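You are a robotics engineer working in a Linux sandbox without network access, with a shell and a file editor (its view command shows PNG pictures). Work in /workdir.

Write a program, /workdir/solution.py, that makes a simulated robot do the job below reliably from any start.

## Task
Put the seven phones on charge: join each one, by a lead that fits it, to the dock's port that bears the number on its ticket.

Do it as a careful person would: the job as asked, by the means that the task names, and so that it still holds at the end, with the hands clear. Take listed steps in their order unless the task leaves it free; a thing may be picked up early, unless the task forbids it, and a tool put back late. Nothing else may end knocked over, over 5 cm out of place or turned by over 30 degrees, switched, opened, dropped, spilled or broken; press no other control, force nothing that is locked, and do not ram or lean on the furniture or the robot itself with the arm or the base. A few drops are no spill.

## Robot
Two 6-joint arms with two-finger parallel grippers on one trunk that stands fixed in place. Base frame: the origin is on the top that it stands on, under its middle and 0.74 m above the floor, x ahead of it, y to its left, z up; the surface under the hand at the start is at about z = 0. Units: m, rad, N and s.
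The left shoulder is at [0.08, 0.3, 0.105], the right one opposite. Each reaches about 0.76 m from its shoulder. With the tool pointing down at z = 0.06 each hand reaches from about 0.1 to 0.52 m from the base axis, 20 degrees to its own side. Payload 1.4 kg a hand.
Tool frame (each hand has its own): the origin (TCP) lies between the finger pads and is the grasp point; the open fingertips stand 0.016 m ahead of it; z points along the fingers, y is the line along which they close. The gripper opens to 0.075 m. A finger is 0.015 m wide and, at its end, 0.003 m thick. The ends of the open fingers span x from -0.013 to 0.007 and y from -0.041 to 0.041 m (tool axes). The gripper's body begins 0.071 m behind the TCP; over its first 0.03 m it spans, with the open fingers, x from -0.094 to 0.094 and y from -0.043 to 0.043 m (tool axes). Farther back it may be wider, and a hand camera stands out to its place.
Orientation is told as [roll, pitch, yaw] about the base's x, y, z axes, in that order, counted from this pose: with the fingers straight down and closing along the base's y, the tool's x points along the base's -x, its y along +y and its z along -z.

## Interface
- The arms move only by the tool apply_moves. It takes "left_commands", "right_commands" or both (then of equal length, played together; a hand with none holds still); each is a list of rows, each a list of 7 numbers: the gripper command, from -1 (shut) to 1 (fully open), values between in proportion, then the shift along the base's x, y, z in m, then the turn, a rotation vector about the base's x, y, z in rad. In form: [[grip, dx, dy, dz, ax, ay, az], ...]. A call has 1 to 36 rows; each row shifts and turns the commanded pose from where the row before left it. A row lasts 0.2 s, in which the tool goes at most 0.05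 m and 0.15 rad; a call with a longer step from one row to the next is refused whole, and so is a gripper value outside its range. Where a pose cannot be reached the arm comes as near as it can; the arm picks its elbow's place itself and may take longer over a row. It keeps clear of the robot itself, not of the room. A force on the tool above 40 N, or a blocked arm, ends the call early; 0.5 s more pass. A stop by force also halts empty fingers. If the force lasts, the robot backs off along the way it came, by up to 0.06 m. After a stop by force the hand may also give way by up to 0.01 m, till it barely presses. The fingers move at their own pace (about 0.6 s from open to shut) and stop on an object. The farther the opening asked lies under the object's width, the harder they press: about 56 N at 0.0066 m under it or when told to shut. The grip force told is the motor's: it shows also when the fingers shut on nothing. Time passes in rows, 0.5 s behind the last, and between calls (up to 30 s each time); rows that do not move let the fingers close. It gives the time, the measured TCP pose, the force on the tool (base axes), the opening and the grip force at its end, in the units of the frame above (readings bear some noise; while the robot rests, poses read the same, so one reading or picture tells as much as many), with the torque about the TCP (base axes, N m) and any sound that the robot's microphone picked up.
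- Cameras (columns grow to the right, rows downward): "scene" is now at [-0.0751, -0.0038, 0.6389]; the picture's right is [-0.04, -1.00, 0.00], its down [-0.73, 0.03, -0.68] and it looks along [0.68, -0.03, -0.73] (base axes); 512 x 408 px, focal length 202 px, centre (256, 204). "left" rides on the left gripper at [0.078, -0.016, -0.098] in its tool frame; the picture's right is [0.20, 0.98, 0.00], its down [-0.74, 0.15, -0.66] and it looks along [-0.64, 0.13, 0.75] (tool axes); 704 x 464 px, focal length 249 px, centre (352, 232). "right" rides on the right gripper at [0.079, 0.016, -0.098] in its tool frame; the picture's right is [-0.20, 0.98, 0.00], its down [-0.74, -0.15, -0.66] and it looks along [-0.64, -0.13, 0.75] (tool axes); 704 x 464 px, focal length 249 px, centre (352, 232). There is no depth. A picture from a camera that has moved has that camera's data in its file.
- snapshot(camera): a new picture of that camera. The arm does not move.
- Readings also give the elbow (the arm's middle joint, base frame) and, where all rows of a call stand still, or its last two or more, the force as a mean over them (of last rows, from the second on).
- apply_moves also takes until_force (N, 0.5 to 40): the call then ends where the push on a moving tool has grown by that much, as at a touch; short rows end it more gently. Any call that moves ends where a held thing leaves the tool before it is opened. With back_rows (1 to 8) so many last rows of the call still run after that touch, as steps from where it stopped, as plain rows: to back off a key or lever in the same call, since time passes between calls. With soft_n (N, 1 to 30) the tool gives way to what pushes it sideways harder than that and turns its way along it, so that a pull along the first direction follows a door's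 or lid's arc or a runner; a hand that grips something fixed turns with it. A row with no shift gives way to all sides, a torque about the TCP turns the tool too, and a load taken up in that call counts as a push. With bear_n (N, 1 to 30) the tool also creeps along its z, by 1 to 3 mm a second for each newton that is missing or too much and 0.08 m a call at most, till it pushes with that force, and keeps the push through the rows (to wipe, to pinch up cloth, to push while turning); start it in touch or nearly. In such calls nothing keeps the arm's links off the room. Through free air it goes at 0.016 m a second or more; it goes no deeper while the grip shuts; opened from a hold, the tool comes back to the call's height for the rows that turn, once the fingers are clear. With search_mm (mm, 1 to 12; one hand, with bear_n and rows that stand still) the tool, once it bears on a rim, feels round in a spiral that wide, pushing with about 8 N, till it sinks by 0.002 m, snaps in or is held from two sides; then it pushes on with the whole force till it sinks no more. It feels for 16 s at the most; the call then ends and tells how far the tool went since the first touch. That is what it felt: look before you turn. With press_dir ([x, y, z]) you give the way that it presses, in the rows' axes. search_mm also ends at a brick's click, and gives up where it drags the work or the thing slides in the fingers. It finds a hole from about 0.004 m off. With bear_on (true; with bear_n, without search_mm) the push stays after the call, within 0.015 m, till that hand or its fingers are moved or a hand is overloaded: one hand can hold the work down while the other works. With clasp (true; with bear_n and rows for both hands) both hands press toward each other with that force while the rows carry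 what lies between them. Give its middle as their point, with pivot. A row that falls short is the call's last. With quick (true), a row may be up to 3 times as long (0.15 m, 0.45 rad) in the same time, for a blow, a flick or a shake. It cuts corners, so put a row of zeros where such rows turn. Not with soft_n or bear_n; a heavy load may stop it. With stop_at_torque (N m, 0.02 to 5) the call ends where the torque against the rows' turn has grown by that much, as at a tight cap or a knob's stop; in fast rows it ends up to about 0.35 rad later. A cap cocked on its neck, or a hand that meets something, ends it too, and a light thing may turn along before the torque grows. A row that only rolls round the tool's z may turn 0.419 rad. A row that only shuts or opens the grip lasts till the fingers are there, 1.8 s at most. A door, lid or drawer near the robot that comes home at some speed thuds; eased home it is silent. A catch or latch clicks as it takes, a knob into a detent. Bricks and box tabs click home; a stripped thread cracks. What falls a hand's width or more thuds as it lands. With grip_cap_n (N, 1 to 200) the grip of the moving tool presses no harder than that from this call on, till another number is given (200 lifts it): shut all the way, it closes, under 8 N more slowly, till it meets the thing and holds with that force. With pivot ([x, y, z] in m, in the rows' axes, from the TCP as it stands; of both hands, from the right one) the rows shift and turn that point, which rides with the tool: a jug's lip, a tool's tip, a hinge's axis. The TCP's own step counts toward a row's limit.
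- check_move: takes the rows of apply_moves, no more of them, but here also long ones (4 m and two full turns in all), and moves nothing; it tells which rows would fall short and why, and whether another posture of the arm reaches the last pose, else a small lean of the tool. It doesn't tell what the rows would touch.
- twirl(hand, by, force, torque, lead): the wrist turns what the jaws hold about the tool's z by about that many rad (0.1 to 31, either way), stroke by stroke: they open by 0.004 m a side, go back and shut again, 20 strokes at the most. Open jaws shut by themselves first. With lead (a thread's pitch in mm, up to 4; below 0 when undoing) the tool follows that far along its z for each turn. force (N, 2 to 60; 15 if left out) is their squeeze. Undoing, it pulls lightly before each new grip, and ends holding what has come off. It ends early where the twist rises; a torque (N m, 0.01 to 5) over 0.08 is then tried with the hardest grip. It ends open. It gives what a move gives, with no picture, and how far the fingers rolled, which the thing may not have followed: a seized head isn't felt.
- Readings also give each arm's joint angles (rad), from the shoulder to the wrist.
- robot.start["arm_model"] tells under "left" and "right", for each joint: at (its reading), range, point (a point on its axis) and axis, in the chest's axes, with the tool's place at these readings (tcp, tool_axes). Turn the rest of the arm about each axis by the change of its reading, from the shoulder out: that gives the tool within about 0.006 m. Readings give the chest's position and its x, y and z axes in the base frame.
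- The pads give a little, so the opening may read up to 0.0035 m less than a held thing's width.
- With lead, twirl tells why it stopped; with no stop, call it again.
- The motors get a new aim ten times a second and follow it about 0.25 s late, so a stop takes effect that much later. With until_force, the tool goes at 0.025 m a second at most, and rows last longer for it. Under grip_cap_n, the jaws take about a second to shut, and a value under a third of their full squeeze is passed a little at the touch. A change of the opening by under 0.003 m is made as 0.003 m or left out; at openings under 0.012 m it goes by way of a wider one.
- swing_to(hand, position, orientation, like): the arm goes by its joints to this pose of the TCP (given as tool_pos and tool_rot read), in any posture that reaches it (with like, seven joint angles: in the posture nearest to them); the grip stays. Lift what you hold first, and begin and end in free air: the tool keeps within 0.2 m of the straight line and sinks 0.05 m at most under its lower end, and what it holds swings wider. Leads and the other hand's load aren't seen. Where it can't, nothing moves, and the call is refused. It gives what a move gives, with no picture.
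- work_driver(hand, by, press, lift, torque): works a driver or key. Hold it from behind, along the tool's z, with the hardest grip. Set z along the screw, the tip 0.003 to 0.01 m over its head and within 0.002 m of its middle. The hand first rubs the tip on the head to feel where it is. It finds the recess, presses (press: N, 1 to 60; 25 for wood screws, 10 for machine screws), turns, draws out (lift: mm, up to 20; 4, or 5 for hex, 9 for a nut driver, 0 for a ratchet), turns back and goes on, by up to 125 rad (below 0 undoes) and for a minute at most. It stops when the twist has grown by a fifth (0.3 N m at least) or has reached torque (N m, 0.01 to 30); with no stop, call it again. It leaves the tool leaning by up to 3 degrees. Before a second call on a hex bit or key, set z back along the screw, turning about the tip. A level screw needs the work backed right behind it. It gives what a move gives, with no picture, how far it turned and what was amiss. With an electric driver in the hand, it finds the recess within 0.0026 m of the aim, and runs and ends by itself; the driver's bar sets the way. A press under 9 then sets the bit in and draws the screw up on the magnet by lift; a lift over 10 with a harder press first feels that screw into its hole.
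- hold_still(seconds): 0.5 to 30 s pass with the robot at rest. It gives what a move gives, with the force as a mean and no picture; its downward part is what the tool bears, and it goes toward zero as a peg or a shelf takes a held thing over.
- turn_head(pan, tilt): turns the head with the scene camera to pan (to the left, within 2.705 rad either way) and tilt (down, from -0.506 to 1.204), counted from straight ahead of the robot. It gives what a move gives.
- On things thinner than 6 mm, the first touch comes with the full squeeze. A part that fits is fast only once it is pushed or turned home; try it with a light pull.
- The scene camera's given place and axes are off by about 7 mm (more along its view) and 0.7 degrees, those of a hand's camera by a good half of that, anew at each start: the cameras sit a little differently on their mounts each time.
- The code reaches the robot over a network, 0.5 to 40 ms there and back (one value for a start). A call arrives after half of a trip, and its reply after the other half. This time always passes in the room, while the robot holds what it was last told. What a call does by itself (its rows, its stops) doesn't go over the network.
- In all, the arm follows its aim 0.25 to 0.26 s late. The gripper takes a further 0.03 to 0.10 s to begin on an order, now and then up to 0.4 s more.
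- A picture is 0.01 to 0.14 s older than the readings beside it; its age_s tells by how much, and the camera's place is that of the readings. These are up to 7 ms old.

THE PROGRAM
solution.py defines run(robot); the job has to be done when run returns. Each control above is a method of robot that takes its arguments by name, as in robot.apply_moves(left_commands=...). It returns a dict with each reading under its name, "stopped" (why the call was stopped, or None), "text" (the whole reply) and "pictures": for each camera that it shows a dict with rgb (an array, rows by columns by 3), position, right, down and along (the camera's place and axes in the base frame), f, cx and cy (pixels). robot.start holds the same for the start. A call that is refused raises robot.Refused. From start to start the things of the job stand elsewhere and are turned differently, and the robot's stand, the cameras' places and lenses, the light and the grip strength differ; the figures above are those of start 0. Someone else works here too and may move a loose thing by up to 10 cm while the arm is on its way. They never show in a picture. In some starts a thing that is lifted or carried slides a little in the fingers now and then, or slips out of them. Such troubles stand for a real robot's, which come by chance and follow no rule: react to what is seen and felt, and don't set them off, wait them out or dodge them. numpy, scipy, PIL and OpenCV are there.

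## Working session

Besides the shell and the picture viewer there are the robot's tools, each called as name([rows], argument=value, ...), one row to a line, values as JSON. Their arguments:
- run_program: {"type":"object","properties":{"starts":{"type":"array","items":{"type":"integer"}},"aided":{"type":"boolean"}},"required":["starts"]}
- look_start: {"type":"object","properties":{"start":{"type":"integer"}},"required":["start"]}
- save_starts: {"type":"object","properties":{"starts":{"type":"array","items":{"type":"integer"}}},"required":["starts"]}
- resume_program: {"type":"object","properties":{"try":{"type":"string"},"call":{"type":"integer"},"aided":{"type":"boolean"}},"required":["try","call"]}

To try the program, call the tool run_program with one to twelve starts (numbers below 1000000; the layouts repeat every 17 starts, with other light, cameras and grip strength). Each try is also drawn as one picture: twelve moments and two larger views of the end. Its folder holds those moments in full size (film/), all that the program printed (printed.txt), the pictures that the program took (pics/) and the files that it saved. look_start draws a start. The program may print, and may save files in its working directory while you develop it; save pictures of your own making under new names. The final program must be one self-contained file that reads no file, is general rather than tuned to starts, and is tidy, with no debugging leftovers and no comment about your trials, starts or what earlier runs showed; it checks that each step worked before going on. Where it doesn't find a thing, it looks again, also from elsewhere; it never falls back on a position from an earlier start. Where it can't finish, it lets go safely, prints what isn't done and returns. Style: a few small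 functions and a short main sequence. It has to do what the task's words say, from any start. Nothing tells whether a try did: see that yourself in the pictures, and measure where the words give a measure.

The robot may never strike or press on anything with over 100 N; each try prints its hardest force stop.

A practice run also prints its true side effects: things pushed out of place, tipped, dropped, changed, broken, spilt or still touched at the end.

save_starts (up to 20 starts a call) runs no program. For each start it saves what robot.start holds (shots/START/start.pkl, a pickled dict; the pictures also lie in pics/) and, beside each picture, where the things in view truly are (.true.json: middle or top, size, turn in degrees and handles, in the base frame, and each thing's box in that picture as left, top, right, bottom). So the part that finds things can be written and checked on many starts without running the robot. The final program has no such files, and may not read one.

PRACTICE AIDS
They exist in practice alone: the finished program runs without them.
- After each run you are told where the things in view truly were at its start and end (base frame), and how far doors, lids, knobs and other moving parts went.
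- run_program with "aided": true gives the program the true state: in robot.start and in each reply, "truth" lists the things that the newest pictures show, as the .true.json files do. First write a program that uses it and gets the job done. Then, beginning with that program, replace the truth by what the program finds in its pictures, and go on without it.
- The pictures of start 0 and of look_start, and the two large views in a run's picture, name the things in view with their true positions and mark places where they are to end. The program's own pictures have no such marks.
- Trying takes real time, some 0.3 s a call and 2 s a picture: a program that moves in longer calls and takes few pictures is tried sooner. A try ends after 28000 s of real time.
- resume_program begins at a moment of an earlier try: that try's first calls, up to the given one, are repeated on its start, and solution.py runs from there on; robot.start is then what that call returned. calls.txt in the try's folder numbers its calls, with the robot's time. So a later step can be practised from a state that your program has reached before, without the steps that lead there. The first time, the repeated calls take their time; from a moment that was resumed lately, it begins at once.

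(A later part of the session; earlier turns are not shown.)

run_program(starts=[68,69,74,75,76,77,79,80,81,82,83,84], aided=true)

```text
start 68: the program ran to its end; ended at 1826 s after 1287 calls; force stops 0; side effects: none; picture: runs/027_start68/film.png
truly, at the start (base frame, m): white dock lead middle [0.201, 0.233, 0.002]; white wide plug middle [0.306, 0.244, 0.004], turned -95.0 degrees; red dock lead middle [0.295, 0.15, 0.002]; red wide plug middle [0.392, 0.191, 0.004], turned -75.0 degrees; red slim plug middle [0.402, 0.152, 0.004], turned -78.0 degrees; grey dock lead middle [0.301, 0.078, 0.002]; grey wide plug middle [0.402, 0.095, 0.004], turned -88.0 degrees; grey round plug middle [0.409, 0.058, 0.005], turned -96.0 degrees; blue dock lead middle [0.285, -0.004, 0.003]; blue wide plug middle [0.389, 0.017, 0.004], turned -90.0 degrees; black dock lead middle [0.235, -0.04, 0.002]; black wide plug middle [0.336, -0.009, 0.004], turned -84.0 degrees; yellow dock lead middle [0.279, -0.236, 0.003]; yellow wide plug middle [0.359, -0.172, 0.004], turned -71.0 degrees; yellow round plug middle [0.389, -0.213, 0.005], turned -66.0 degrees; green dock lead middle [0.27, -0.257, 0.004]
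truly, at the end (base frame, m): white dock lead middle [0.346, 0.235, 0.024]; white wide plug middle [0.45, 0.298, 0.022], turned -90.0 degrees; red dock lead middle [0.347, 0.226, 0.024]; red wide plug middle [0.45, 0.21, 0.022], turned -90.0 degrees; red slim plug middle [0.437, 0.254, 0.064], turned -90.0 degrees; grey dock lead middle [0.334, -0.042, 0.024]; grey wide plug middle [0.449, -0.054, 0.022], turned -90.0 degrees; grey round plug middle [0.321, 0.031, 0.007], turned 86.0 degrees; blue dock lead middle [0.349, 0.004, 0.015]; blue wide plug middle [0.4, 0.099, 0.004], turned -79.0 degrees; blue slim plug middle [0.437, -0.01, 0.064], turned -89.0 degrees; black dock lead middle [0.382, -0.121, 0.025]; black wide plug middle [0.449, -0.229, 0.022], turned -96.0 degrees; black slim plug middle [0.437, -0.098, 0.064], turned -90.0 degrees; yellow dock lead middle [0.366, -0.198, 0.016]; yellow wide plug middle [0.449, -0.142, 0.022], turned -90.0 degrees

start 69: the program ran to its end; ended at 1832 s after 1357 calls; force stops 0; side effects: none; picture: runs/027_start69/film.png
truly, at the start (base frame, m): white dock lead middle [0.325, 0.306, 0.002]; white wide plug middle [0.426, 0.275, 0.004], turned -119.0 degrees; white slim plug middle [0.408, 0.239, 0.004], turned -119.0 degrees; red dock lead middle [0.308, 0.2, 0.002]; red wide plug middle [0.413, 0.195, 0.004], turned -104.0 degrees; red slim plug middle [0.404, 0.156, 0.004], turned -104.0 degrees; grey dock lead middle [0.24, -0.051, 0.002]; grey wide plug middle [0.321, 0.018, 0.004], turned -61.0 degrees; grey round plug middle [0.342, -0.016, 0.005], turned -61.0 degrees; blue dock lead middle [0.333, -0.101, 0.003]; blue wide plug middle [0.409, -0.028, 0.004], turned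 -62.0 degrees; blue slim plug middle [0.429, -0.063, 0.004], turned -62.0 degrees; black dock lead middle [0.238, -0.138, 0.002]; black wide plug middle [0.342, -0.116, 0.004], turned -89.0 degrees; black slim plug middle [0.343, -0.156, 0.004], turned -89.0 degrees; yellow dock lead middle [0.318, -0.208, 0.002]
truly, at the end (base frame, m): white dock lead middle [0.346, 0.183, 0.023]; white wide plug middle [0.449, 0.248, 0.022], turned -90.0 degrees; white slim plug middle [0.437, 0.116, 0.064], turned -90.0 degrees; red dock lead middle [0.346, 0.173, 0.026]; red wide plug middle [0.45, 0.16, 0.022], turned -90.0 degrees; red slim plug middle [0.437, 0.204, 0.065], turned -90.0 degrees; grey dock lead middle [0.354, -0.031, 0.023]; grey wide plug middle [0.449, -0.103, 0.022], turned -92.0 degrees; grey round plug middle [0.439, 0.028, 0.067], turned -90.0 degrees; blue dock lead middle [0.369, -0.04, 0.009]; blue wide plug middle [0.449, 0.072, 0.022], turned -90.0 degrees; blue slim plug middle [0.371, -0.039, 0.007], turned -40.0 degrees; black dock lead middle [0.376, -0.183, 0.029]; black wide plug middle [0.45, -0.28, 0.022], turned -90.0 degrees; black slim plug middle [0.437, -0.148, 0.064], turned -90.0 degrees; yellow dock lead middle [0.349, -0.2, 0.019]

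start 74: the program ran to its end; ended at 1432 s after 1073 calls; force stops 0; side effects: none; picture: runs/027_start74/film.png
truly, at the start (base frame, m): white dock lead middle [0.22, 0.177, 0.002]; white wide plug middle [0.322, 0.206, 0.004], turned -86.0 degrees; white slim plug middle [0.326, 0.166, 0.004], turned -86.0 degrees; red dock lead middle [0.309, 0.178, 0.005]; red wide plug middle [0.413, 0.187, 0.004], turned -96.0 degrees; red slim plug middle [0.409, 0.147, 0.004], turned -96.0 degrees; grey dock lead middle [0.315, 0.044, 0.003]; grey wide plug middle [0.42, 0.063, 0.004], turned -92.0 degrees; grey round plug middle [0.42, 0.023, 0.005], turned -91.0 degrees; blue dock lead middle [0.261, 0.025, 0.003]; blue wide plug middle [0.355, -0.014, 0.005], turned -127.0 degrees; blue slim plug middle [0.35, -0.034, 0.004], turned -114.0 degrees; black dock lead middle [0.248, -0.086, 0.002]; black wide plug middle [0.353, -0.077, 0.004], turned -96.0 degrees; black slim plug middle [0.35, -0.117, 0.004], turned -96.0 degrees; yellow dock lead middle [0.311, -0.217, 0.002]
truly, at the end (base frame, m): white dock lead middle [0.347, 0.233, 0.024]; white wide plug middle [0.45, 0.298, 0.022], turned -90.0 degrees; white slim plug middle [0.437, 0.166, 0.064], turned -90.0 degrees; red dock lead middle [0.349, 0.233, 0.026]; red wide plug middle [0.449, 0.21, 0.022], turned -90.0 degrees; red slim plug middle [0.437, 0.254, 0.065], turned -89.0 degrees; grey dock lead middle [0.364, 0.023, 0.028]; grey wide plug middle [0.45, -0.054, 0.022], turned -90.0 degrees; grey round plug middle [0.439, 0.078, 0.066], turned -90.0 degrees; blue dock lead middle [0.35, 0.058, 0.019]; blue wide plug middle [0.449, 0.122, 0.022], turned -90.0 degrees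; blue slim plug middle [0.437, -0.01, 0.064], turned -90.0 degrees; black dock lead middle [0.355, -0.167, 0.032]; black wide plug middle [0.449, -0.23, 0.022], turned -90.0 degrees; black slim plug middle [0.437, -0.098, 0.064], turned -90.0 degrees; yellow dock lead middle [0.344, -0.159, 0.022]

start 75: the program ran to its end; ended at 1208 s after 971 calls; force stops 0; side effects: none; picture: runs/027_start75/film.png
truly, at the start (base frame, m): white dock lead middle [0.26, 0.204, 0.002]; white wide plug middle [0.359, 0.244, 0.004], turned -79.0 degrees; white slim plug middle [0.367, 0.204, 0.004], turned -79.0 degrees; red dock lead middle [0.273, 0.106, 0.002]; red wide plug middle [0.371, 0.148, 0.004], turned -75.0 degrees; red slim plug middle [0.378, 0.108, 0.004], turned -78.0 degrees; grey dock lead middle [0.252, 0.033, 0.002]; grey wide plug middle [0.354, 0.034, 0.004], turned -98.0 degrees; blue dock lead middle [0.292, -0.1, 0.002]; blue wide plug middle [0.385, -0.049, 0.004], turned -72.0 degrees; blue slim plug middle [0.398, -0.087, 0.004], turned -73.0 degrees; black dock lead middle [0.318, -0.192, 0.002]; black wide plug middle [0.404, -0.131, 0.004], turned -66.0 degrees; black slim plug middle [0.421, -0.167, 0.004], turned -66.0 degrees; yellow dock lead middle [0.26, -0.283, 0.003]; yellow wide plug middle [0.359, -0.243, 0.004], turned -78.0 degrees
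truly, at the end (base frame, m): white dock lead middle [0.346, 0.184, 0.024]; white wide plug middle [0.449, 0.248, 0.022], turned -90.0 degrees; red dock lead middle [0.346, 0.178, 0.025]; red wide plug middle [0.45, 0.16, 0.022], turned -90.0 degrees; red slim plug middle [0.437, 0.204, 0.064], turned -90.0 degrees; grey dock lead middle [0.36, -0.038, 0.026]; grey wide plug middle [0.45, -0.104, 0.022], turned -90.0 degrees; grey round plug middle [0.439, 0.028, 0.066], turned -90.0 degrees; blue dock lead middle [0.418, -0.04, 0.027]; blue wide plug middle [0.45, 0.072, 0.022], turned -90.0 degrees; blue slim plug middle [0.437, -0.06, 0.064], turned -90.0 degrees; black dock lead middle [0.357, -0.215, 0.027]; black wide plug middle [0.45, -0.28, 0.022], turned -90.0 degrees; black slim plug middle [0.437, -0.148, 0.064], turned -90.0 degrees; yellow dock lead middle [0.355, -0.241, 0.019]; yellow wide plug middle [0.45, -0.192, 0.022], turned -90.0 degrees

start 76: the program ran to its end; ended at 1178 s after 945 calls; force stops 0; side effects: none; picture: runs/027_start76/film.png
truly, at the start (base frame, m): white dock lead middle [0.279, 0.327, 0.002]; white wide plug middle [0.374, 0.374, 0.004], turned -75.0 degrees; white slim plug middle [0.385, 0.335, 0.004], turned -75.0 degrees; red dock lead middle [0.265, 0.25, 0.002]; red wide plug middle [0.362, 0.292, 0.004], turned -78.0 degrees; red slim plug middle [0.371, 0.253, 0.004], turned -78.0 degrees; grey dock lead middle [0.255, 0.147, 0.002]; grey wide plug middle [0.353, 0.187, 0.004], turned -79.0 degrees; grey round plug middle [0.363, 0.148, 0.005], turned -79.0 degrees; blue dock lead middle [0.323, 0.103, 0.002]; blue wide plug middle [0.431, 0.105, 0.004], turned -114.0 degrees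; blue slim plug middle [0.416, 0.068, 0.004], turned -114.0 degrees; black dock lead middle [0.265, -0.029, 0.002]; black wide plug middle [0.362, 0.013, 0.004], turned -78.0 degrees; black slim plug middle [0.371, -0.026, 0.004], turned -78.0 degrees; yellow dock lead middle [0.3, -0.142, 0.002]
truly, at the end (base frame, m): white dock lead middle [0.346, 0.334, 0.024]; white wide plug middle [0.449, 0.398, 0.022], turned -90.0 degrees; white slim plug middle [0.437, 0.266, 0.064], turned -90.0 degrees; red dock lead middle [0.346, 0.326, 0.025]; red wide plug middle [0.45, 0.31, 0.022], turned -90.0 degrees; red slim plug middle [0.437, 0.354, 0.064], turned -90.0 degrees; grey dock lead middle [0.36, 0.112, 0.026]; grey wide plug middle [0.45, 0.046, 0.022], turned -90.0 degrees; grey round plug middle [0.439, 0.178, 0.067], turned -90.0 degrees; blue dock lead middle [0.418, 0.108, 0.027]; blue wide plug middle [0.449, 0.222, 0.022], turned -88.0 degrees; black dock lead middle [0.355, -0.067, 0.033]; black wide plug middle [0.45, -0.13, 0.022], turned -90.0 degrees; black slim plug middle [0.437, 0.002, 0.064], turned -90.0 degrees; yellow dock lead middle [0.344, -0.062, 0.022]; yellow wide plug middle [0.45, -0.042, 0.022], turned -90.0 degrees

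start 77: the program ran to its end; ended at 1830 s after 1452 calls; force stops 0; side effects: none; picture: runs/027_start77/film.png
truly, at the start (base frame, m): white dock lead middle [0.246, 0.172, 0.002]; white wide plug middle [0.349, 0.201, 0.004], turned -86.0 degrees; white slim plug middle [0.352, 0.161, 0.004], turned -86.0 degrees; red dock lead middle [0.254, 0.093, 0.002]; red wide plug middle [0.359, 0.078, 0.004], turned -109.0 degrees; red slim plug middle [0.346, 0.039, 0.004], turned -110.0 degrees; grey dock lead middle [0.32, 0.095, 0.003]; grey wide plug middle [0.426, 0.092, 0.004], turned -104.0 degrees; grey round plug middle [0.419, 0.052, 0.005], turned -101.0 degrees; blue dock lead middle [0.255, -0.084, 0.002]; blue wide plug middle [0.36, -0.096, 0.004], turned -108.0 degrees; blue slim plug middle [0.349, -0.134, 0.004], turned -108.0 degrees; black dock lead middle [0.324, -0.244, 0.003]; black wide plug middle [0.411, -0.189, 0.004], turned -72.0 degrees; black slim plug middle [0.431, -0.225, 0.004], turned -73.0 degrees; yellow dock lead middle [0.233, -0.206, 0.002]
truly, at the end (base frame, m): white dock lead middle [0.346, 0.134, 0.024]; white wide plug middle [0.45, 0.198, 0.022], turned -90.0 degrees; white slim plug middle [0.437, 0.066, 0.064], turned -90.0 degrees; red dock lead middle [0.347, 0.124, 0.025]; red wide plug middle [0.45, 0.11, 0.022], turned -90.0 degrees; red slim plug middle [0.437, 0.154, 0.065], turned -90.0 degrees; grey dock lead middle [0.376, -0.07, 0.044]; grey wide plug middle [0.45, -0.154, 0.022], turned -90.0 degrees; grey round plug middle [0.439, -0.022, 0.066], turned 106.0 degrees; blue dock lead middle [0.353, -0.036, 0.03]; blue wide plug middle [0.45, 0.022, 0.022], turned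 -90.0 degrees; blue slim plug middle [0.437, -0.11, 0.064], turned -90.0 degrees; black dock lead middle [0.357, -0.265, 0.028]; black wide plug middle [0.45, -0.33, 0.022], turned -90.0 degrees; black slim plug middle [0.437, -0.198, 0.064], turned -90.0 degrees; yellow dock lead middle [0.345, -0.254, 0.021]

start 79: the program ran to its end; ended at 1839 s after 1404 calls; force stops 2, the hardest at 40 N; side effects: none; picture: runs/027_start79/film.png
truly, at the start (base frame, m): white dock lead middle [0.278, 0.266, 0.002]; white wide plug middle [0.383, 0.289, 0.004], turned -87.0 degrees; white slim plug middle [0.382, 0.248, 0.004], turned -92.0 degrees; red dock lead middle [0.32, 0.207, 0.002]; red wide plug middle [0.428, 0.209, 0.004], turned -99.0 degrees; red slim plug middle [0.417, 0.171, 0.004], turned -99.0 degrees; grey dock lead middle [0.281, 0.116, 0.002]; grey wide plug middle [0.387, 0.11, 0.004], turned -105.0 degrees; grey round plug middle [0.379, 0.07, 0.005], turned -105.0 degrees; blue dock lead middle [0.252, -0.018, 0.003]; blue wide plug middle [0.358, -0.003, 0.004], turned -92.0 degrees; blue slim plug middle [0.355, -0.041, 0.004], turned -94.0 degrees; black dock lead middle [0.325, -0.045, 0.002]; black wide plug middle [0.43, -0.062, 0.004], turned -113.0 degrees; black slim plug middle [0.416, -0.1, 0.004], turned -111.0 degrees; yellow dock lead middle [0.253, -0.15, 0.002]
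truly, at the end (base frame, m): white dock lead middle [0.346, 0.234, 0.025]; white wide plug middle [0.45, 0.298, 0.022], turned -90.0 degrees; red dock lead middle [0.346, 0.226, 0.025]; red wide plug middle [0.45, 0.21, 0.022], turned -90.0 degrees; red slim plug middle [0.437, 0.254, 0.065], turned -90.0 degrees; grey dock lead middle [0.367, 0.022, 0.025]; grey wide plug middle [0.45, -0.054, 0.022], turned -90.0 degrees; grey round plug middle [0.439, 0.078, 0.066], turned -90.0 degrees; blue dock lead middle [0.386, 0.043, 0.05]; blue wide plug middle [0.449, 0.122, 0.022], turned -89.0 degrees; blue slim plug middle [0.437, -0.01, 0.064], turned 91.0 degrees; black dock lead middle [0.332, -0.228, 0.012]; black wide plug middle [0.449, -0.23, 0.022], turned -90.0 degrees; black slim plug middle [0.357, -0.277, 0.01], turned -140.0 degrees; yellow dock lead middle [0.344, -0.16, 0.022]; yellow wide plug middle [0.45, -0.142, 0.022], turned -90.0 degrees

start 80: the program ran to its end; ended at 1392 s after 1106 calls; force stops 0; side effects: none; picture: runs/027_start80/film.png
truly, at the start (base frame, m): white dock lead middle [0.178, 0.137, 0.002]; white wide plug middle [0.282, 0.159, 0.004], turned -89.0 degrees; white slim plug middle [0.283, 0.119, 0.004], turned -89.0 degrees; red dock lead middle [0.322, 0.258, 0.002]; red wide plug middle [0.42, 0.22, 0.004], turned -123.0 degrees; red slim plug middle [0.399, 0.185, 0.004], turned -123.0 degrees; grey dock lead middle [0.251, 0.019, 0.002]; grey wide plug middle [0.356, 0.032, 0.004], turned -94.0 degrees; blue dock lead middle [0.32, 0.012, 0.006]; blue wide plug middle [0.424, 0.019, 0.004], turned -97.0 degrees; blue slim plug middle [0.42, -0.021, 0.004], turned -97.0 degrees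; black dock lead middle [0.257, -0.057, 0.002]; black wide plug middle [0.363, -0.058, 0.004], turned -102.0 degrees; black slim plug middle [0.356, -0.098, 0.004], turned -102.0 degrees; yellow dock lead middle [0.283, -0.228, 0.002]; yellow wide plug middle [0.382, -0.189, 0.004], turned -80.0 degrees
truly, at the end (base frame, m): white dock lead middle [0.346, 0.224, 0.025]; white wide plug middle [0.449, 0.21, 0.022], turned -90.0 degrees; white slim plug middle [0.437, 0.254, 0.065], turned -90.0 degrees; red dock lead middle [0.347, 0.234, 0.024]; red wide plug middle [0.45, 0.298, 0.022], turned -90.0 degrees; grey dock lead middle [0.374, 0.029, 0.038]; grey wide plug middle [0.45, -0.054, 0.022], turned -90.0 degrees; grey round plug middle [0.439, 0.078, 0.066], turned 109.0 degrees; blue dock lead middle [0.35, 0.069, 0.021]; blue wide plug middle [0.449, 0.122, 0.022], turned -90.0 degrees; blue slim plug middle [0.437, -0.01, 0.064], turned -90.0 degrees; black dock lead middle [0.355, -0.167, 0.033]; black wide plug middle [0.45, -0.23, 0.022], turned -90.0 degrees; black slim plug middle [0.437, -0.098, 0.064], turned -90.0 degrees; yellow dock lead middle [0.344, -0.161, 0.022]; yellow wide plug middle [0.45, -0.142, 0.022], turned -90.0 degrees

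start 81: the program ran to its end; ended at 1484 s after 1157 calls; force stops 0; side effects: none; picture: runs/027_start81/film.png
truly, at the start (base frame, m): white dock lead middle [0.257, 0.336, 0.003]; white wide plug middle [0.354, 0.379, 0.004], turned -81.0 degrees; white slim plug middle [0.363, 0.339, 0.004], turned -78.0 degrees; red dock lead middle [0.241, 0.313, 0.004]; red wide plug middle [0.346, 0.294, 0.004], turned -112.0 degrees; red slim plug middle [0.33, 0.256, 0.004], turned -108.0 degrees; grey dock lead middle [0.325, 0.189, 0.002]; grey wide plug middle [0.415, 0.244, 0.004], turned -69.0 degrees; grey round plug middle [0.431, 0.208, 0.005], turned -69.0 degrees; blue dock lead middle [0.263, 0.044, 0.003]; blue wide plug middle [0.358, 0.095, 0.004], turned -73.0 degrees; black dock lead middle [0.267, 0.016, 0.005]; black wide plug middle [0.372, 0.008, 0.004], turned -105.0 degrees; black slim plug middle [0.363, -0.03, 0.004], turned -101.0 degrees; yellow dock lead middle [0.295, -0.123, 0.002]; yellow wide plug middle [0.387, -0.07, 0.004], turned -71.0 degrees
truly, at the end (base frame, m): white dock lead middle [0.347, 0.334, 0.023]; white wide plug middle [0.45, 0.398, 0.022], turned -90.0 degrees; white slim plug middle [0.437, 0.266, 0.064], turned -90.0 degrees; red dock lead middle [0.346, 0.333, 0.024]; red wide plug middle [0.449, 0.31, 0.022], turned -91.0 degrees; red slim plug middle [0.437, 0.354, 0.064], turned -90.0 degrees; grey dock lead middle [0.368, 0.113, 0.023]; grey wide plug middle [0.45, 0.046, 0.022], turned -90.0 degrees; grey round plug middle [0.439, 0.178, 0.066], turned -90.0 degrees; blue dock lead middle [0.386, 0.114, 0.026]; blue wide plug middle [0.449, 0.222, 0.022], turned 90.0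 degrees; black dock lead middle [0.379, -0.025, 0.033]; black wide plug middle [0.45, -0.13, 0.022], turned -90.0 degrees; black slim plug middle [0.437, 0.002, 0.064], turned -90.0 degrees; yellow dock lead middle [0.35, -0.047, 0.019]; yellow wide plug middle [0.45, -0.042, 0.022], turned -90.0 degrees

start 82: the program ran to its end; ended at 1799 s after 1498 calls; force stops 0; side effects: none; picture: runs/027_start82/film.png
truly, at the start (base frame, m): white dock lead middle [0.263, 0.324, 0.002]; white wide plug middle [0.368, 0.308, 0.004], turned -110.0 degrees; white slim plug middle [0.355, 0.27, 0.004], turned -110.0 degrees; red dock lead middle [0.208, 0.172, 0.003]; red wide plug middle [0.309, 0.214, 0.004], turned -78.0 degrees; red slim plug middle [0.311, 0.168, 0.004], turned -80.0 degrees; grey dock lead middle [0.32, 0.169, 0.002]; grey wide plug middle [0.426, 0.17, 0.004], turned -100.0 degrees; grey round plug middle [0.421, 0.13, 0.005], turned -99.0 degrees; blue dock lead middle [0.259, -0.018, 0.002]; blue wide plug middle [0.345, 0.043, 0.004], turned -65.0 degrees; blue slim plug middle [0.363, 0.007, 0.004], turned -66.0 degrees; black dock lead middle [0.3, -0.101, 0.002]; black wide plug middle [0.39, -0.045, 0.004], turned -69.0 degrees; black slim plug middle [0.405, -0.082, 0.004], turned -69.0 degrees; yellow dock lead middle [0.318, -0.192, 0.003]
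truly, at the end (base frame, m): white dock lead middle [0.346, 0.284, 0.023]; white wide plug middle [0.45, 0.348, 0.022], turned -90.0 degrees; red dock lead middle [0.347, 0.273, 0.025]; red wide plug middle [0.45, 0.26, 0.022], turned -90.0 degrees; red slim plug middle [0.437, 0.304, 0.065], turned -90.0 degrees; grey dock lead middle [0.37, 0.074, 0.04]; grey wide plug middle [0.45, -0.004, 0.022], turned -90.0 degrees; grey round plug middle [0.439, 0.128, 0.067], turned -90.0 degrees; blue dock lead middle [0.35, 0.113, 0.02]; blue wide plug middle [0.45, 0.172, 0.022], turned -90.0 degrees; blue slim plug middle [0.437, 0.04, 0.064], turned -90.0 degrees; black dock lead middle [0.358, -0.113, 0.025]; black wide plug middle [0.45, -0.18, 0.022], turned -90.0 degrees; black slim plug middle [0.437, -0.048, 0.064], turned -90.0 degrees; yellow dock lead middle [0.362, -0.145, 0.017]; yellow wide plug middle [0.45, -0.092, 0.022], turned -90.0 degrees

start 83: the program ran to its end; ended at 1220 s after 1023 calls; force stops 0; side effects: none; picture: runs/027_start83/film.png
truly, at the start (base frame, m): white dock lead middle [0.282, 0.287, 0.002]; white wide plug middle [0.388, 0.288, 0.004], turned -100.0 degrees; white slim plug middle [0.381, 0.249, 0.004], turned -101.0 degrees; red dock lead middle [0.325, 0.197, 0.002]; red wide plug middle [0.431, 0.194, 0.004], turned -103.0 degrees; red slim plug middle [0.423, 0.155, 0.004], turned -103.0 degrees; grey dock lead middle [0.299, 0.072, 0.002]; grey wide plug middle [0.402, 0.096, 0.004], turned -88.0 degrees; grey round plug middle [0.406, 0.056, 0.005], turned -88.0 degrees; blue dock lead middle [0.317, -0.044, 0.002]; blue wide plug middle [0.397, 0.01, 0.004], turned -50.0 degrees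; blue slim plug middle [0.423, -0.02, 0.004], turned -50.0 degrees; black dock lead middle [0.291, -0.096, 0.002]; black wide plug middle [0.392, -0.064, 0.004], turned -83.0 degrees; black slim plug middle [0.398, -0.103, 0.004], turned -83.0 degrees; yellow dock lead middle [0.31, -0.257, 0.002]
truly, at the end (base frame, m): white dock lead middle [0.346, 0.234, 0.024]; white wide plug middle [0.45, 0.298, 0.022], turned -90.0 degrees; white slim plug middle [0.437, 0.166, 0.064], turned -90.0 degrees; red dock lead middle [0.347, 0.221, 0.026]; red wide plug middle [0.45, 0.21, 0.022], turned -90.0 degrees; red slim plug middle [0.437, 0.254, 0.064], turned -90.0 degrees; grey dock lead middle [0.363, 0.019, 0.024]; grey wide plug middle [0.45, -0.054, 0.022], turned -90.0 degrees; grey round plug middle [0.439, 0.078, 0.066], turned -90.0 degrees; blue dock lead middle [0.35, 0.062, 0.02]; blue wide plug middle [0.45, 0.122, 0.022], turned -90.0 degrees; blue slim plug middle [0.437, -0.01, 0.064], turned -90.0 degrees; black dock lead middle [0.355, -0.165, 0.032]; black wide plug middle [0.45, -0.23, 0.022], turned -90.0 degrees; black slim plug middle [0.437, -0.098, 0.064], turned -90.0 degrees; yellow dock lead middle [0.344, -0.155, 0.022]

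start 84: the program ran to its end; ended at 1179 s after 944 calls; force stops 0; side effects: none; picture: runs/027_start84/film.png
truly, at the start (base frame, m): white dock lead middle [0.249, 0.28, 0.002]; white wide plug middle [0.351, 0.251, 0.004], turned -117.0 degrees; white slim plug middle [0.333, 0.215, 0.004], turned -117.0 degrees; red dock lead middle [0.321, 0.197, 0.002]; red wide plug middle [0.427, 0.209, 0.004], turned -122.0 degrees; red slim plug middle [0.406, 0.175, 0.004], turned -122.0 degrees; grey dock lead middle [0.305, 0.053, 0.002]; grey wide plug middle [0.403, 0.08, 0.004], turned -76.0 degrees; grey round plug middle [0.415, 0.041, 0.005], turned -76.0 degrees; blue dock lead middle [0.243, 0.013, 0.002]; blue wide plug middle [0.35, 0.028, 0.004], turned -87.0 degrees; blue slim plug middle [0.344, -0.005, 0.004], turned -90.0 degrees; black dock lead middle [0.304, -0.05, 0.003]; black wide plug middle [0.414, -0.059, 0.004], turned -100.0 degrees; black slim plug middle [0.397, -0.094, 0.004], turned -102.0 degrees; yellow dock lead middle [0.317, -0.112, 0.002]
truly, at the end (base frame, m): white dock lead middle [0.347, 0.237, 0.024]; white wide plug middle [0.45, 0.298, 0.022], turned -90.0 degrees; red dock lead middle [0.352, 0.219, 0.026]; red wide plug middle [0.45, 0.21, 0.022], turned -90.0 degrees; red slim plug middle [0.437, 0.254, 0.065], turned -90.0 degrees; grey dock lead middle [0.363, 0.019, 0.027]; grey wide plug middle [0.45, -0.054, 0.022], turned -90.0 degrees; grey round plug middle [0.439, 0.078, 0.067], turned -90.0 degrees; blue dock lead middle [0.349, 0.055, 0.019]; blue wide plug middle [0.449, 0.122, 0.022], turned -90.0 degrees; blue slim plug middle [0.437, -0.01, 0.064], turned -90.0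 degrees; black dock lead middle [0.355, -0.166, 0.03]; black wide plug middle [0.45, -0.23, 0.022], turned -90.0 degrees; black slim plug middle [0.437, -0.098, 0.064], turned -90.0 degrees; yellow dock lead middle [0.344, -0.159, 0.022]; yellow wide plug middle [0.45, -0.142, 0.022], turned -90.0 degrees
```

```bash
cd /workdir; python tmp/sum.py 027 -q; grep -h "Not done" runs/027*/printed.txt | wc -l
```

```text
027_start68 END 13 in 1287 1826s 23:whitW(-142,254,-5)y-0.4 OK | 65:whitS(-139,192,-67)P lay-84,264 | redW+ 119:redS(-47,161,-5)P lay-99,132 | whitS+ redS+ blacS+ yellW+ yellR+ 348:greeW(-106,-274,-92)y0.4 n3.3 n3.3 n3.3 p3 OK | 425:greeS(-74,-368,-60) n-1.0 n-1.0 n-1.0 OK | 473:blacW(-113,3,5) w0.0z4.2 | 488:blacW(-104,16,23) !528blk OK | 534:blueW(-74,19,47)P lay-88,44 | 552:blueS(-36,-2,55)y-0.4 OK | 595:greyW(-47,104,0)P lay-88,92 | blueW+ 649:greyW(-61,90,-7) SWEEP OK | 732:greyR(-80,34,-115)y0.4 n3.5/t-0.2 !746pop n3.3/t-0.5 lay-96,88 | cc807:cblueW MISSING | blueW+ 865:greyR(-77,91,163)tug92 w0.0z2.8 lay-202,88 LAG27 | 886:greyR(-85,66,158)tug42y3.1 w0.0z2.7 lay-152,92 LAG26 !902pop | cc936:cblueW MISSING | 953:greyR(-169,108,178)Ptug77y0.8t0.45 lay-157,52 SWEEP | 997:blueW(-203,89,127)y-0.4 p2 OK | 1054:greyR(-67,143,160)NOGRASP | 1062:greyR(-62,141,155)y3.1 w8.1z5.3 lay-82,40 | 1084:greyR(-87,65,135)tug52t0.1 w0.0z-0.3 lay-162,92 | 1104:greyR(-101,69,157)tug42y-0.8t0.1 w0.0z1.1 lay-107,64 | 1123:greyR(-116,48,172)tug112y-0.8 w0.0z2.8 lay-177,56 | 1149:greyR(-111,44,167)tug52y3.1t0.45 w0.0z2.1 lay-117,52 | 1167:greyR(-108,43,167)tug42y3.1 w0.0z3.0 lay-107,48 | 1183:greyR(-113,59,167)tug62y3.1 w0.0z2.8 lay-127,64 | 1202:greyR(-132,75,-175)tug52y0.8t0.45 w0.0z4.0 lay-117,92 | 1221:greyR(-137,71,180)tug42y0.8t0.45 lay-107,88 !1238pop | 1243:greyR(-110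,58,175)tug52y0.4t0.1 w0.0z-0.4 lay-117,60 | 1260:greyR(-117,50,172)tug62y-0.8t0.1 w0.0z-0.7 lay-127,56
027_start69 END 13 in 1357 1832s 23:whitS(-43,296,-28)P lay-114,340 | 42:whitS(-88,326,-17)P lay-129,344 | 60:whitW(-68,346,-28) !88blk p2 OK | 113:redS(-47,214,-13)P lay-84,176 | redW+ 167:redS(-38,158,-13)P lay-84,132 | 189:whitS(-17,326,30)tug62 lay-127,260 !200pop | 206:cwhitW MISSING | whitW+ whitS+ 332:redS(-60,120,-32) !367blk OK | 373:blacS(-108,-95,0) w11.2z5.6 p2 OK | yellW+ yellR+ 516:greeS(-71,-297,10)P lay-84,-352 | 533:greeW(-79,-257,13) n-0.8 n-0.8 OK | greeS+ 615:blacW(-87,2,47) !655blk OK | 660:blueW(-63,14,45)P lay-88,72 | 678:blueS(-29,-16,45)y-0.4 p2 OK | 727:blueW(-96,-1,15) n3.3/t1.3 OK | greyW+ 837:greyR(-91,47,80)y-0.4 n3.0/t2.0 n3.0/t1.2 n3.0/t1.4 OK | c891:cgreyW !896pop | cccccccccccc1101:cblueS MISSING | 1121:blueS(-6,8,-5)tug62y-0.8 w0.0z3.0 lay-172,56 | 1142:blueS(-12,12,-10) w12.3z3.5 | 1155:blueS(-14,11,-8) w12.2z3.0 lay-84,0 | 1175:blueS(-74,11,50)y0.4t0.45 w0.0z2.4 lay-126,48 | 1196:blueS(-95,33,58)y0.4 w6.1z3.2 lay-104,19 EDGE | 1223:blueS(-91,35,65)y0.4 w6.3z3.3 lay-82,12 EDGE | 1244:blueS(-63,27,32) w12.3z3.5 lay-84,12 | 1260:blueS(-67,23,32)y0.4 w12.2z3.3 lay-82,12 | 1278:blueS(-62,22,32)y0.4 w6.3z3.3 lay-76,13 EDGE | 1296:blueS(-55,26,40)y-0.4 w5.9z5.8 lay-68,15 EDGE | 1316:blueS(-57,23,37) w5.9z4.2 lay-72,12 EDGE | 1332:blueS(-56,23,38)y-0.4 w5.9z4.2 lay-82,4 EDGE
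027_start74 END 14 in 1073 1432s 29:whitW(-127,215,2)y0.4 w14.7z5.0 n3.5/t2.2 n3.3/t2.5 n3.3/t2.2 OK | 80:whitS(-94,194,-47)P lay-99,176 | 103:redW(-8,204,-77)NOGRASP" | 121:redS(-43,152,-70)P lay-84,104 | 138:redW(-12,201,-2)P lay-88,132 | redW+ 199:whitS(-82,156,-47) !228blk OK | 233:redS(-63,91,-38) !270blk OK | 276:blacW(-97,-68,-7)P lay-88,-52 | blacS+ yellW+ yellR+ 417:greeS(-94,-299,5)P lay-84,-352 | greeW+ greeS+ blacW+ 577:blueW(-96,-9,-38)P lay-118,52 | 595:blueS(-101,-26,-23) p4 OK | blueW+ greyW+ 748:greyR(-13,39,17)tug77 lay-142,76 | 768:greyR(-27,80,8) p3 OK | 838:cblacW !849blk | cc886:credW !898blk | cccccc1000:credS !1012blk | ccc
027_start75 END 14 in 971 1208s whitW+ 62:whitS(-47,235,-23)P lay-84,264 | redW+ whitS+ 152:redS(-50,148,-25)y0.4 OK | 197:blacW(-48,-68,23)P lay-133,28 | blacS+ yellW+ yellR+ 333:greeS(-101,-315,-50)P lay-84,-352 | 352:greeW(-11,-229,-10) p5 OK | 448:greeS(-62,-374,-37) n-1.8 n-2.0 n-1.8 OK | blacW+ 552:blueW(-65,12,15)P lay-88,32 | blueS+ blueW+ 644:greyW(-95,94,-8)y0.4 n2.8/t0.2 OK | greyR+ cccccccccccccc
027_start76 END 14 in 945 1178s whitW+ 62:whitS(-55,235,-25)P lay-84,264 | redW+ 117:whitS(-49,244,-22) !148blk !164blk p2 OK | redS+ 210:blacW(-88,-76,13)P lay-103,-44 | blacS+ yellW+ yellR+ 347:greeS(-61,-324,28)P lay-84,-352 | greeW+ greeS+ blacW+ 499:blueW(-19,11,-23)P lay-88,32 | blueS+ blueW+ 604:greyW(-96,99,10)y0.4 n3.3/t2.5 n3.3/t1.6 n3.3/t2.2 OK | 650:greyR(-97,44,83)y-0.4 w7.9z5.0 lay-82,68 | greyR+ cc743:cwhitW !754blk | ccc809:cblueW !821blk | ccccccc
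027_start77 END 14 in 1452 1830s whitW+ 65:greyR(-34,162,-10)P lay-84,76 | 83:greyW(-24,201,-2)P lay-88,120 | 101:whitS(-50,232,-23)P lay-84,264" | redW+ whitS+ redS+ 256:blacW(-40,-76,17)P lay-88,-52 | 275:yellR(-118,-137,-10)P lay-84,-200 | 293:yellW(-99,-85,23)Py-0.4 w14.7z6.1 lay-85,-172 | 315:blacW(-62,-60,28)P lay-88,-52 | blacS+ 374:yellW(-75,-177,-50) !404blk p4 OK | 461:yellR(-54,-213,-30) !491blk OK | 496:greeS(-41,-297,-15)P lay-84,-352 | greeW+ 550:greeS(-36,-371,-13) !584blk OK | 589:blacW(-36,-20,28) !632blk !646blk !736blk !790blk lay-88,-52 p12 | 828:blacW(-49,-15,43) w14.7z5.7 !870blk p2 OK | 893:blueW(-89,12,-17)P lay-88,44 | blueS+ 948:greyR(-68,76,-15)P lay-114,72 | 965:greyW(-66,118,-7)P lay-88,96 | blueW+ 1018:greyW(-68,96,-13)y-0.4 n3.3/t1.4 !1055blk OK | 1060:greyR(-25,43,35)tug62 w0.0z6.7 lay-127,76 | 1082:greyR(-8,41,32)tug112t0.45 lay-177,72 SWEEP | 1136:greyR(-50,14,10)tug62 lay-127,52 | greyR+ 1204:cblacW !1216blk | ccccccccccccc
027_start79 END 13 in 1404 1839s 23:whitW(-67,299,2) !50blk p2 OK | 75:whitS(-37,238,-17)P lay-84,264 | redW+ 140:redS(-25,176,0)P lay-114,56 | whitS+ redS+ blacS+ yellW+ yellR+ 362:greeW(-14,-309,-10) !392blk OK | greeS+ 440:blacW(-18,-55,-22) !478blk OK | 483:blueW(-102,-1,47)P lay-88,44" | 521:blueS(-50,-75,38)tug42 w0.0z6.4 lay-107,-44 | 546:blueS(-50,-76,37)tug62 lay-127,-44 | 567:blueS(-115,25,65) w7.3z3.2 lay-84,0 EDGE | 588:blueS(-60,-63,-25)y-0.4 w6.0z3.4 lay-75,-56 EDGE | 606:blueS(-53,-67,-23) w6.0z3.5 lay-71,-60 EDGE | 625:greyR(-73,79,-15)P lay-84,40 | 642:greyW(-62,119,-2)P lay-88,88 | blueW+ 707:greyW(-64,86,-2) !715FORCE w14.6z7.0 lay-133,88 LAG20 | 724:greyW(-95,94,2) SWEEP OK | 795:greyR(-100,78,52) n3.3/t0.2 n3.0/t0.4 n3.8/t-0.0 OK | 842:blueS(-85,-127,-28)tug62y0.4 w0.0z4.2 lay-172,4 | 872:blueS(-85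,-125,-24)tug77t0.45 w0.0z3.2 lay-187,4 | 901:blueS(-86,-126,-20)tug92t0.45 w0.0z3.1 lay-172,8 | 931:blueS(-87,-124,-22)tug77t0.45 w0.0z3.3 lay-157,16 | 956:blueS(-88,-125,-20)tug62y0.4 w0.0z4.2 lay-127,4 | 989:blueS(-90,-125,-21)y0.4 !999FORCE w6.2z5.0 lay-82,4 EDGE | 1025:blueS(-78,-10,65)t0.1 w0.0z7.7 lay-84,28 | 1046:blueS(-100,-10,97)t0.1 lay-84,28 | blueS+ cccc1181:cyellW !1184pop | 1197:cblacW !1208blk | ccc1264:cblacS MISSING | 1281:blacS(-75,-36,73) n3.8/t-1.1 n3.5/t-0.9 n3.5/t-0.4 lay-114,-232 p7 | 1380:blacS(-78,-240,-22) w0.0z4.0
027_start80 END 14 in 1106 1392s redW+ 60:redS(-59,196,-32)P lay-84,264 | whitW+ redS+ whitS+ blacS+ yellW+ yellR+ 312:greeS(-95,-309,-5)P lay-84,-352 | 329:greeW(-90,-268,7) !361blk OK | greeS+ 409:blacW(-57,-24,21) p3 OK | 487:greyW(-93,43,-2)Py-0.4 lay-85,88 | 510:greyR(-94,3,-10)P lay-129,44 | blueS+ blueW+ 603:greyW(-69,154,38)tug56 lay-121,88 | 619:greyW(-75,144,55)tug46 w5.3z3.6 | 632:greyW(-76,145,60)tug46 w0.0z6.7 lay-111,88 | 654:greyW(-82,148,62)y-0.4 w15.0z5.7 OK | 709:greyR(-16,16,23)tug112 w0.3z3.5 lay-177,52 | 738:greyR(-91,-5,152)y3.1 lay-82,52 | 762:greyR(-74,51,-55) w11.5z3.1 | 775:greyR(-68,52,-53)y-0.4 w11.2z3.2 | 788:greyR(-69,44,-65) w11.5z2.9 lay-84,88 | 806:greyR(-66,75,-20)tug42t0.45 lay-107,88 | 822:greyR(-70,82,-8) w11.5z3.2 | 835:greyR(-69,85,-6)y0.4 OK | ccccccccc1018:cwhitS !1029blk | cccc
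027_start81 END 14 in 1157 1484s 23:whitW(-95,289,8) !53blk p2 OK | 78:whitS(-51,222,-22)P lay-84,264 | redW+ 132:greyW(-35,157,20)P lay-118,116 | whitS+ redS+ 233:blacW(-79,-82,-13)P lay-88,-60 | blacS+ yellW+ yellR+ 363:greeW(-46,-233,20) p3 OK | greeS+ blacW+ 517:blueW(-71,-6,62)Py-0.4 w0.0z10.6 | 534:blueW(-61,-3,53)P w14.8z9.9 lay-88,44 | blueS+ 594:greyR(-50,110,30)P lay-84,68 | 610:greyW(-85,132,28)P lay-133,88 | 627:blueW(-109,41,105)y-0.4 lay-85,40 | 649:blueW(-71,51,43) w16.2z3.8 | 662:blueW(-74,52,47) w15.9z3.5 | 677:blueW(-73,51,50) w15.9z4.0 lay-88,120 | 695:blueW(-77,88,45)tug56y-0.8 w0.0z3.8 lay-121,120 | greyW+ 756:blueW(-78,89,62)P lay-133,44" | 793:greyR(-72,50,73)y-0.4 OK | 830:blueW(-108,90,62) n6.2/t-4.2 n6.2/t-4.9 n6.0/t-5.1 p4 OK | ccc973:credW !984blk | cccccccccc
027_start82 END 14 in 1498 1799s whitW+ 62:whitS(-88,211,-45)P lay-84,264 | 78:redW(-140,176,13)y0.4 w14.7z5.2 n3.3/t2.3 n3.3/t2.5 n3.3/t2.6 p3 OK | whitS+ 175:redS(-110,104,-50) !220blk p2 OK | 226:blacW(-61,-82,20)P lay-88,36 | blacS+ yellW+ 319:yellR(-21,-198,32)y-0.4 OK | 356:greeS(-78,-306,-25)P lay-84,-264 | 372:greeW(-45,-215,-23)y0.4 lay-85,-232 LAG20 p9 | 504:greeW(-56,-234,-15) p3 OK | greeS+ blacW+ 689:blueW(-105,6,25)P w14.7z4.9 lay-88,44 | blueS+ 745:greyR(-30,89,-5)P lay-114,72 | 762:greyW(-36,126,-13)P lay-88,92 | blueW+ 815:greyW(-66,88,-17) w14.7z5.3 OK | 862:greyR(-21,39,30)tug112 w0.0z4.3 lay-177,72 | 889:greyR(-74,-16,-8)tug52t0.45 w0.0z6.3 lay-117,48 | 920:greyR(-71,4,2)tug42t0.1 lay-107,56 !936pop | 942:cgreyW MISSING | 954:greyW(-33,-44,-17)y0.4 n2.8/t1.4 n2.8/t0.7 n2.8/t1.2 p2 OK | 1012:greyR(-85,14,2)tug42 lay-107,56 | 1039:greyR(-73,50,15)y0.4 w0.0z4.3 | 1060:greyR(-77,71,40)y-0.4 n5.5/t1.0 n5.2/t1.6 n5.2/t0.8 lay-82,88 EDGE p7 | 1154:greyR(-69,71,36) w0.0z8.6 |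 1177:greyR(-82,89,45) n3.3/t0.1 n3.3/t0.9 n3.0/t0.6 p3 OK | cccccccccccccc
027_start83 END 14 in 1023 1220s 23:whitW(-62,297,-10) !50blk p2 OK | 77:whitS(-45,237,-20)P lay-84,264 | redW+ 130:redS(-31,161,-7)P lay-114,132 | whitS+ 191:redS(-92,114,-50) !226blk p2 OK | blacS+ 287:yellW(-60,-178,32) !317blk OK | yellR+ 359:greeS(-81,-292,23)P lay-84,-352 | 376:greeW(-98,-256,23) !418blk p2 OK | greeS+ 466:blacW(-37,-35,15)y-0.4 w1.1z4.0 | 481:blacW(-16,-39,2)y-0.4 OK | 531:blueW(-54,24,38)P lay-103,44 | blueS+ 587:greyW(-48,106,2)P lay-88,92 | 603:blueW(-70,53,50)y-0.4 n3.3/t1.7 n3.3/t1.4 n3.3/t2.1 p6 OK | greyW+ 751:greyR(-19,53,35)y-0.4 OK | cccccccccccc986:cgreeS !995blk | c
027_start84 END 14 in 944 1179s 23:whitW(-98,257,-28) !55blk p2 OK | 78:whitS(-117,221,-32)P lay-84,264 | redW+ 140:redS(-24,189,-10)P lay-84,132 | whitS+ redS+ blacS+ yellW+ yellR+ 362:greeS(-57,-302,10)P lay-84,-352 | greeW+ greeS+ 460:blacW(-19,-45,0)y-0.4 OK | blueS+ 541:blueW(-100,39,2) w14.9z6.0 lay-103,116 | blueW+ greyW+ 641:greyR(-19,50,50)tug62y-0.4 lay-127,76 | greyR+ cccccccccccccc
32
```

```bash
cd /workdir; cat tmp/top.py; python tmp/top.py 4 027_start68:595,611,649,732,820,865,953,997,1062,1123,1183,1260
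```

```text
"""top.py COLS RUNDIR:k,k ... : overlook views redrawn from above"""
import sys; sys.path.insert(0,'/workdir/dev')
from lg import *
tiles=[]
for a in sys.argv[2:]:
    d,sel=a.split(':'); lg=Log(d)
    ks=[k for k in range(1,len(lg.L)) if lg.L[k][0]=='snapshot' and k in lg.V and lg.V[k][2][2,3]>.17]
    for k in map(int,sel.split(',')):
        k=ks[k] if k<0 else min(ks,key=lambda j:abs(j-k)); v=lg.view(k); x,y=v.camera[:2,3]
        at=v.pixels((0,y,0.004)+grid(span(20,-230,.9),span(170,-170,.9),0))
        im=np.uint8(255*(np.clip(sample(v.rgb,at),0,255)/255)**.7)[...,::-1].copy(); im[at[...,1]>464]=0
        cv2.putText(im,f'{d[4:]} {k} y{y*1e3:.0f}',(3,272),0,.5,(0,255,255),1); tiles.append(im)
sheet(tiles,int(sys.argv[1]))
```

View /workdir/tmp/a.png

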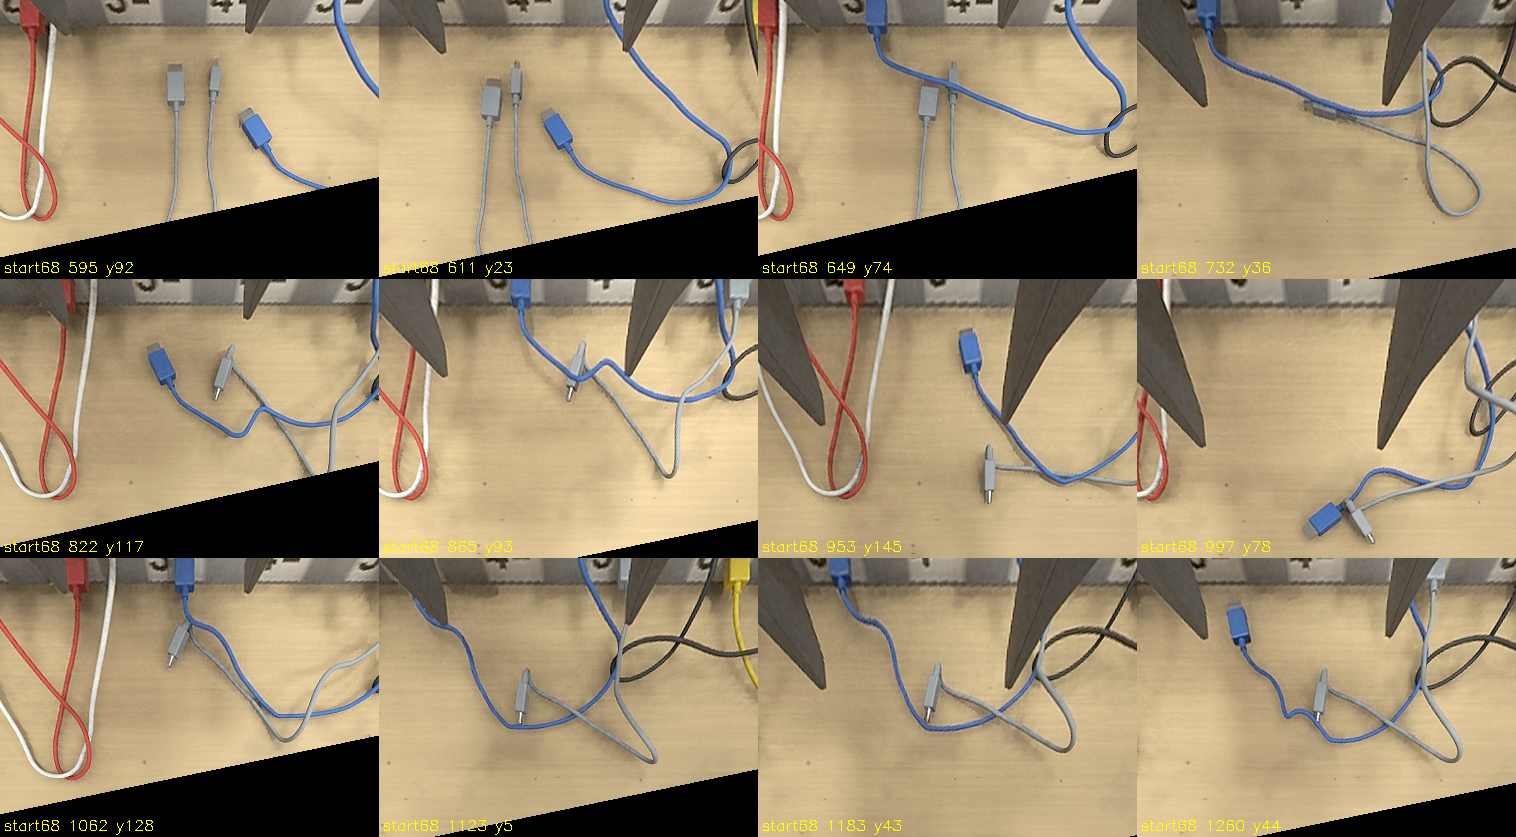

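```bash
cd /workdir; cat tmp/sc.py; cat dev/lg.py; ls runs | awk -F'start' '{print $2%17, $0}' | sort -n | awk '{a[$1]=a[$1]" "$2} END{for(k=0;k<17;k++)print k,a[k]}' | cut -c1-250 | sed 's/.*\(.\{110\}\)$/\1/'
```

```text
import sys,pickle; sys.path.insert(0,'dev')
from lg import *
tiles=[]
for s in map(int,sys.argv[1:]):
    st=pickle.load(open(f'shots/{s}/start.pkl','rb')); v=View(st['pictures']['scene'],1); cam=v.camera.copy()
    D=find_dock(v,Dock().edges()); v.camera=inv(D)@cam
    at=v.pixels((0,0,0.003)+grid(span(0,-330,1.7),span(400,-400,1.7),0))
    im=np.uint8(255*(np.clip(sample(v.rgb,at),0,255)/255)**.8)[...,::-1].copy(); cv2.putText(im,str(s),(3,185),0,.6,(0,0,255),2); tiles.append(im)
sheet(tiles,3,'/workdir/tmp/b.png')
import sys,pickle; sys.path.insert(0,'/workdir/dev'); sys.path.insert(0,'/workdir')
from rec import load
import solution as S
from solution import *
class Log:
    def __init__(s,d):
        s.L=load(f'/workdir/runs/{d}/log.pkl',False); s.V={}; s.text=open(f'/workdir/runs/{d}/printed.txt').read().split('\n')
        with open(f'/workdir/runs/{d}/views.pkl','rb') as f:
            while True:
                try: r=pickle.load(f)
                except Exception: break
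                s.V[r[0]]=r[1:]
    def view(s,n):
        side,q,cam,mount,w,bias=s.V[min((k for k in s.V if s.V[k][0] in s.L[n][2]["pictures"]),key=lambda k:abs(k-n))][:6]; p=dict(s.L[n][2]['pictures'][side]); p['rgb']=cv2.imdecode(p['png'],1)[...,::-1]
        v=View(p); v.camera=cam; v.mount=mount; v.side=side; v.width=w; v.angles=q
        for f in fingers(w): v.hidden|=cv2.dilate(hull_mask(v.grey.shape,v.project(place(inv(mount),f))),disc(2))
        return v
    def true(s,n,colour,wide):
        for t in s.L[n][2].get('truth') or []:
            w=t['name'].split()
            if w[-1]=='plug' and w[0]==colour and (w[1]=='wide')==wide:
                k=KINDS[w[1]]
                return pose(t['centre'],(0,0,np.radians(t['yaw']+90)))@pose(turn=(0,np.radians(90-t['tilt']),0))@shift((k.length-k.pin)/2)
    def jobs(s):
        for part in '\n'.join(s.text).split(' == ')[1:]:
            L=part.split('\n'); yield L[0].split()[:2],L
def crop(v,centre,r=(40,35),k=4,txt=''):
    x,y=np.int32(centre); im=np.pad(v.rgb,((200,200),(200,200),(0,0)))[200+y-r[1]:200+y+r[1],200+x-r[0]:200+x+r[0]]
    im=cv2.resize(np.uint8(255*(im/255)**.7),None,fx=k,fy=k,interpolation=cv2.INTER_CUBIC)[...,::-1].copy()
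    cv2.putText(im,txt,(3,14),0,.5,(0,255,255),1); return im
def sheet(tiles,c,out='/workdir/tmp/a.png'):
    tiles=list(tiles)
    while len(tiles)%c: tiles.append(tiles[0]*0)
    cv2.imwrite(out,np.vstack([np.hstack(tiles[i:i+c]) for i in range(0,len(tiles),c)]))
0  022_start0 024_start17 025_start34 026_start51 027_start68
1  020_start1 022_start1 025_start18 026_start52 027_start69
2  020_start2 022_start2 025_start19 026_start53
3  020_start3 023_start3 024_start20 026_start54
4  020_start4 022_start4 023_start4 024_start21 025_start38 026_start55
5  020_start5 023_start5 024_start22 025_start39
6  020_start6 022_start6 023_start6 025_start23 027_start74
7  020_start7 024_start24 025_start41 026_start58 027_start75
8  020_start8 024_start25 027_start76
9  022_start9 024_start26 025_start43 026_start60 027_start77
10  020_start10 024_start27 025_start44
11  020_start11 021_start11 024_start28 025_start28 026_start62 027_start79
12  022_start12 026_start63 027_start80
13  024_start30 025_start47 026_start64 027_start81
14  024_start31 025_start48 026_start65 027_start82
15  024_start32 027_start83
16  022_start16 023_start16 026_start67 027_start84
```

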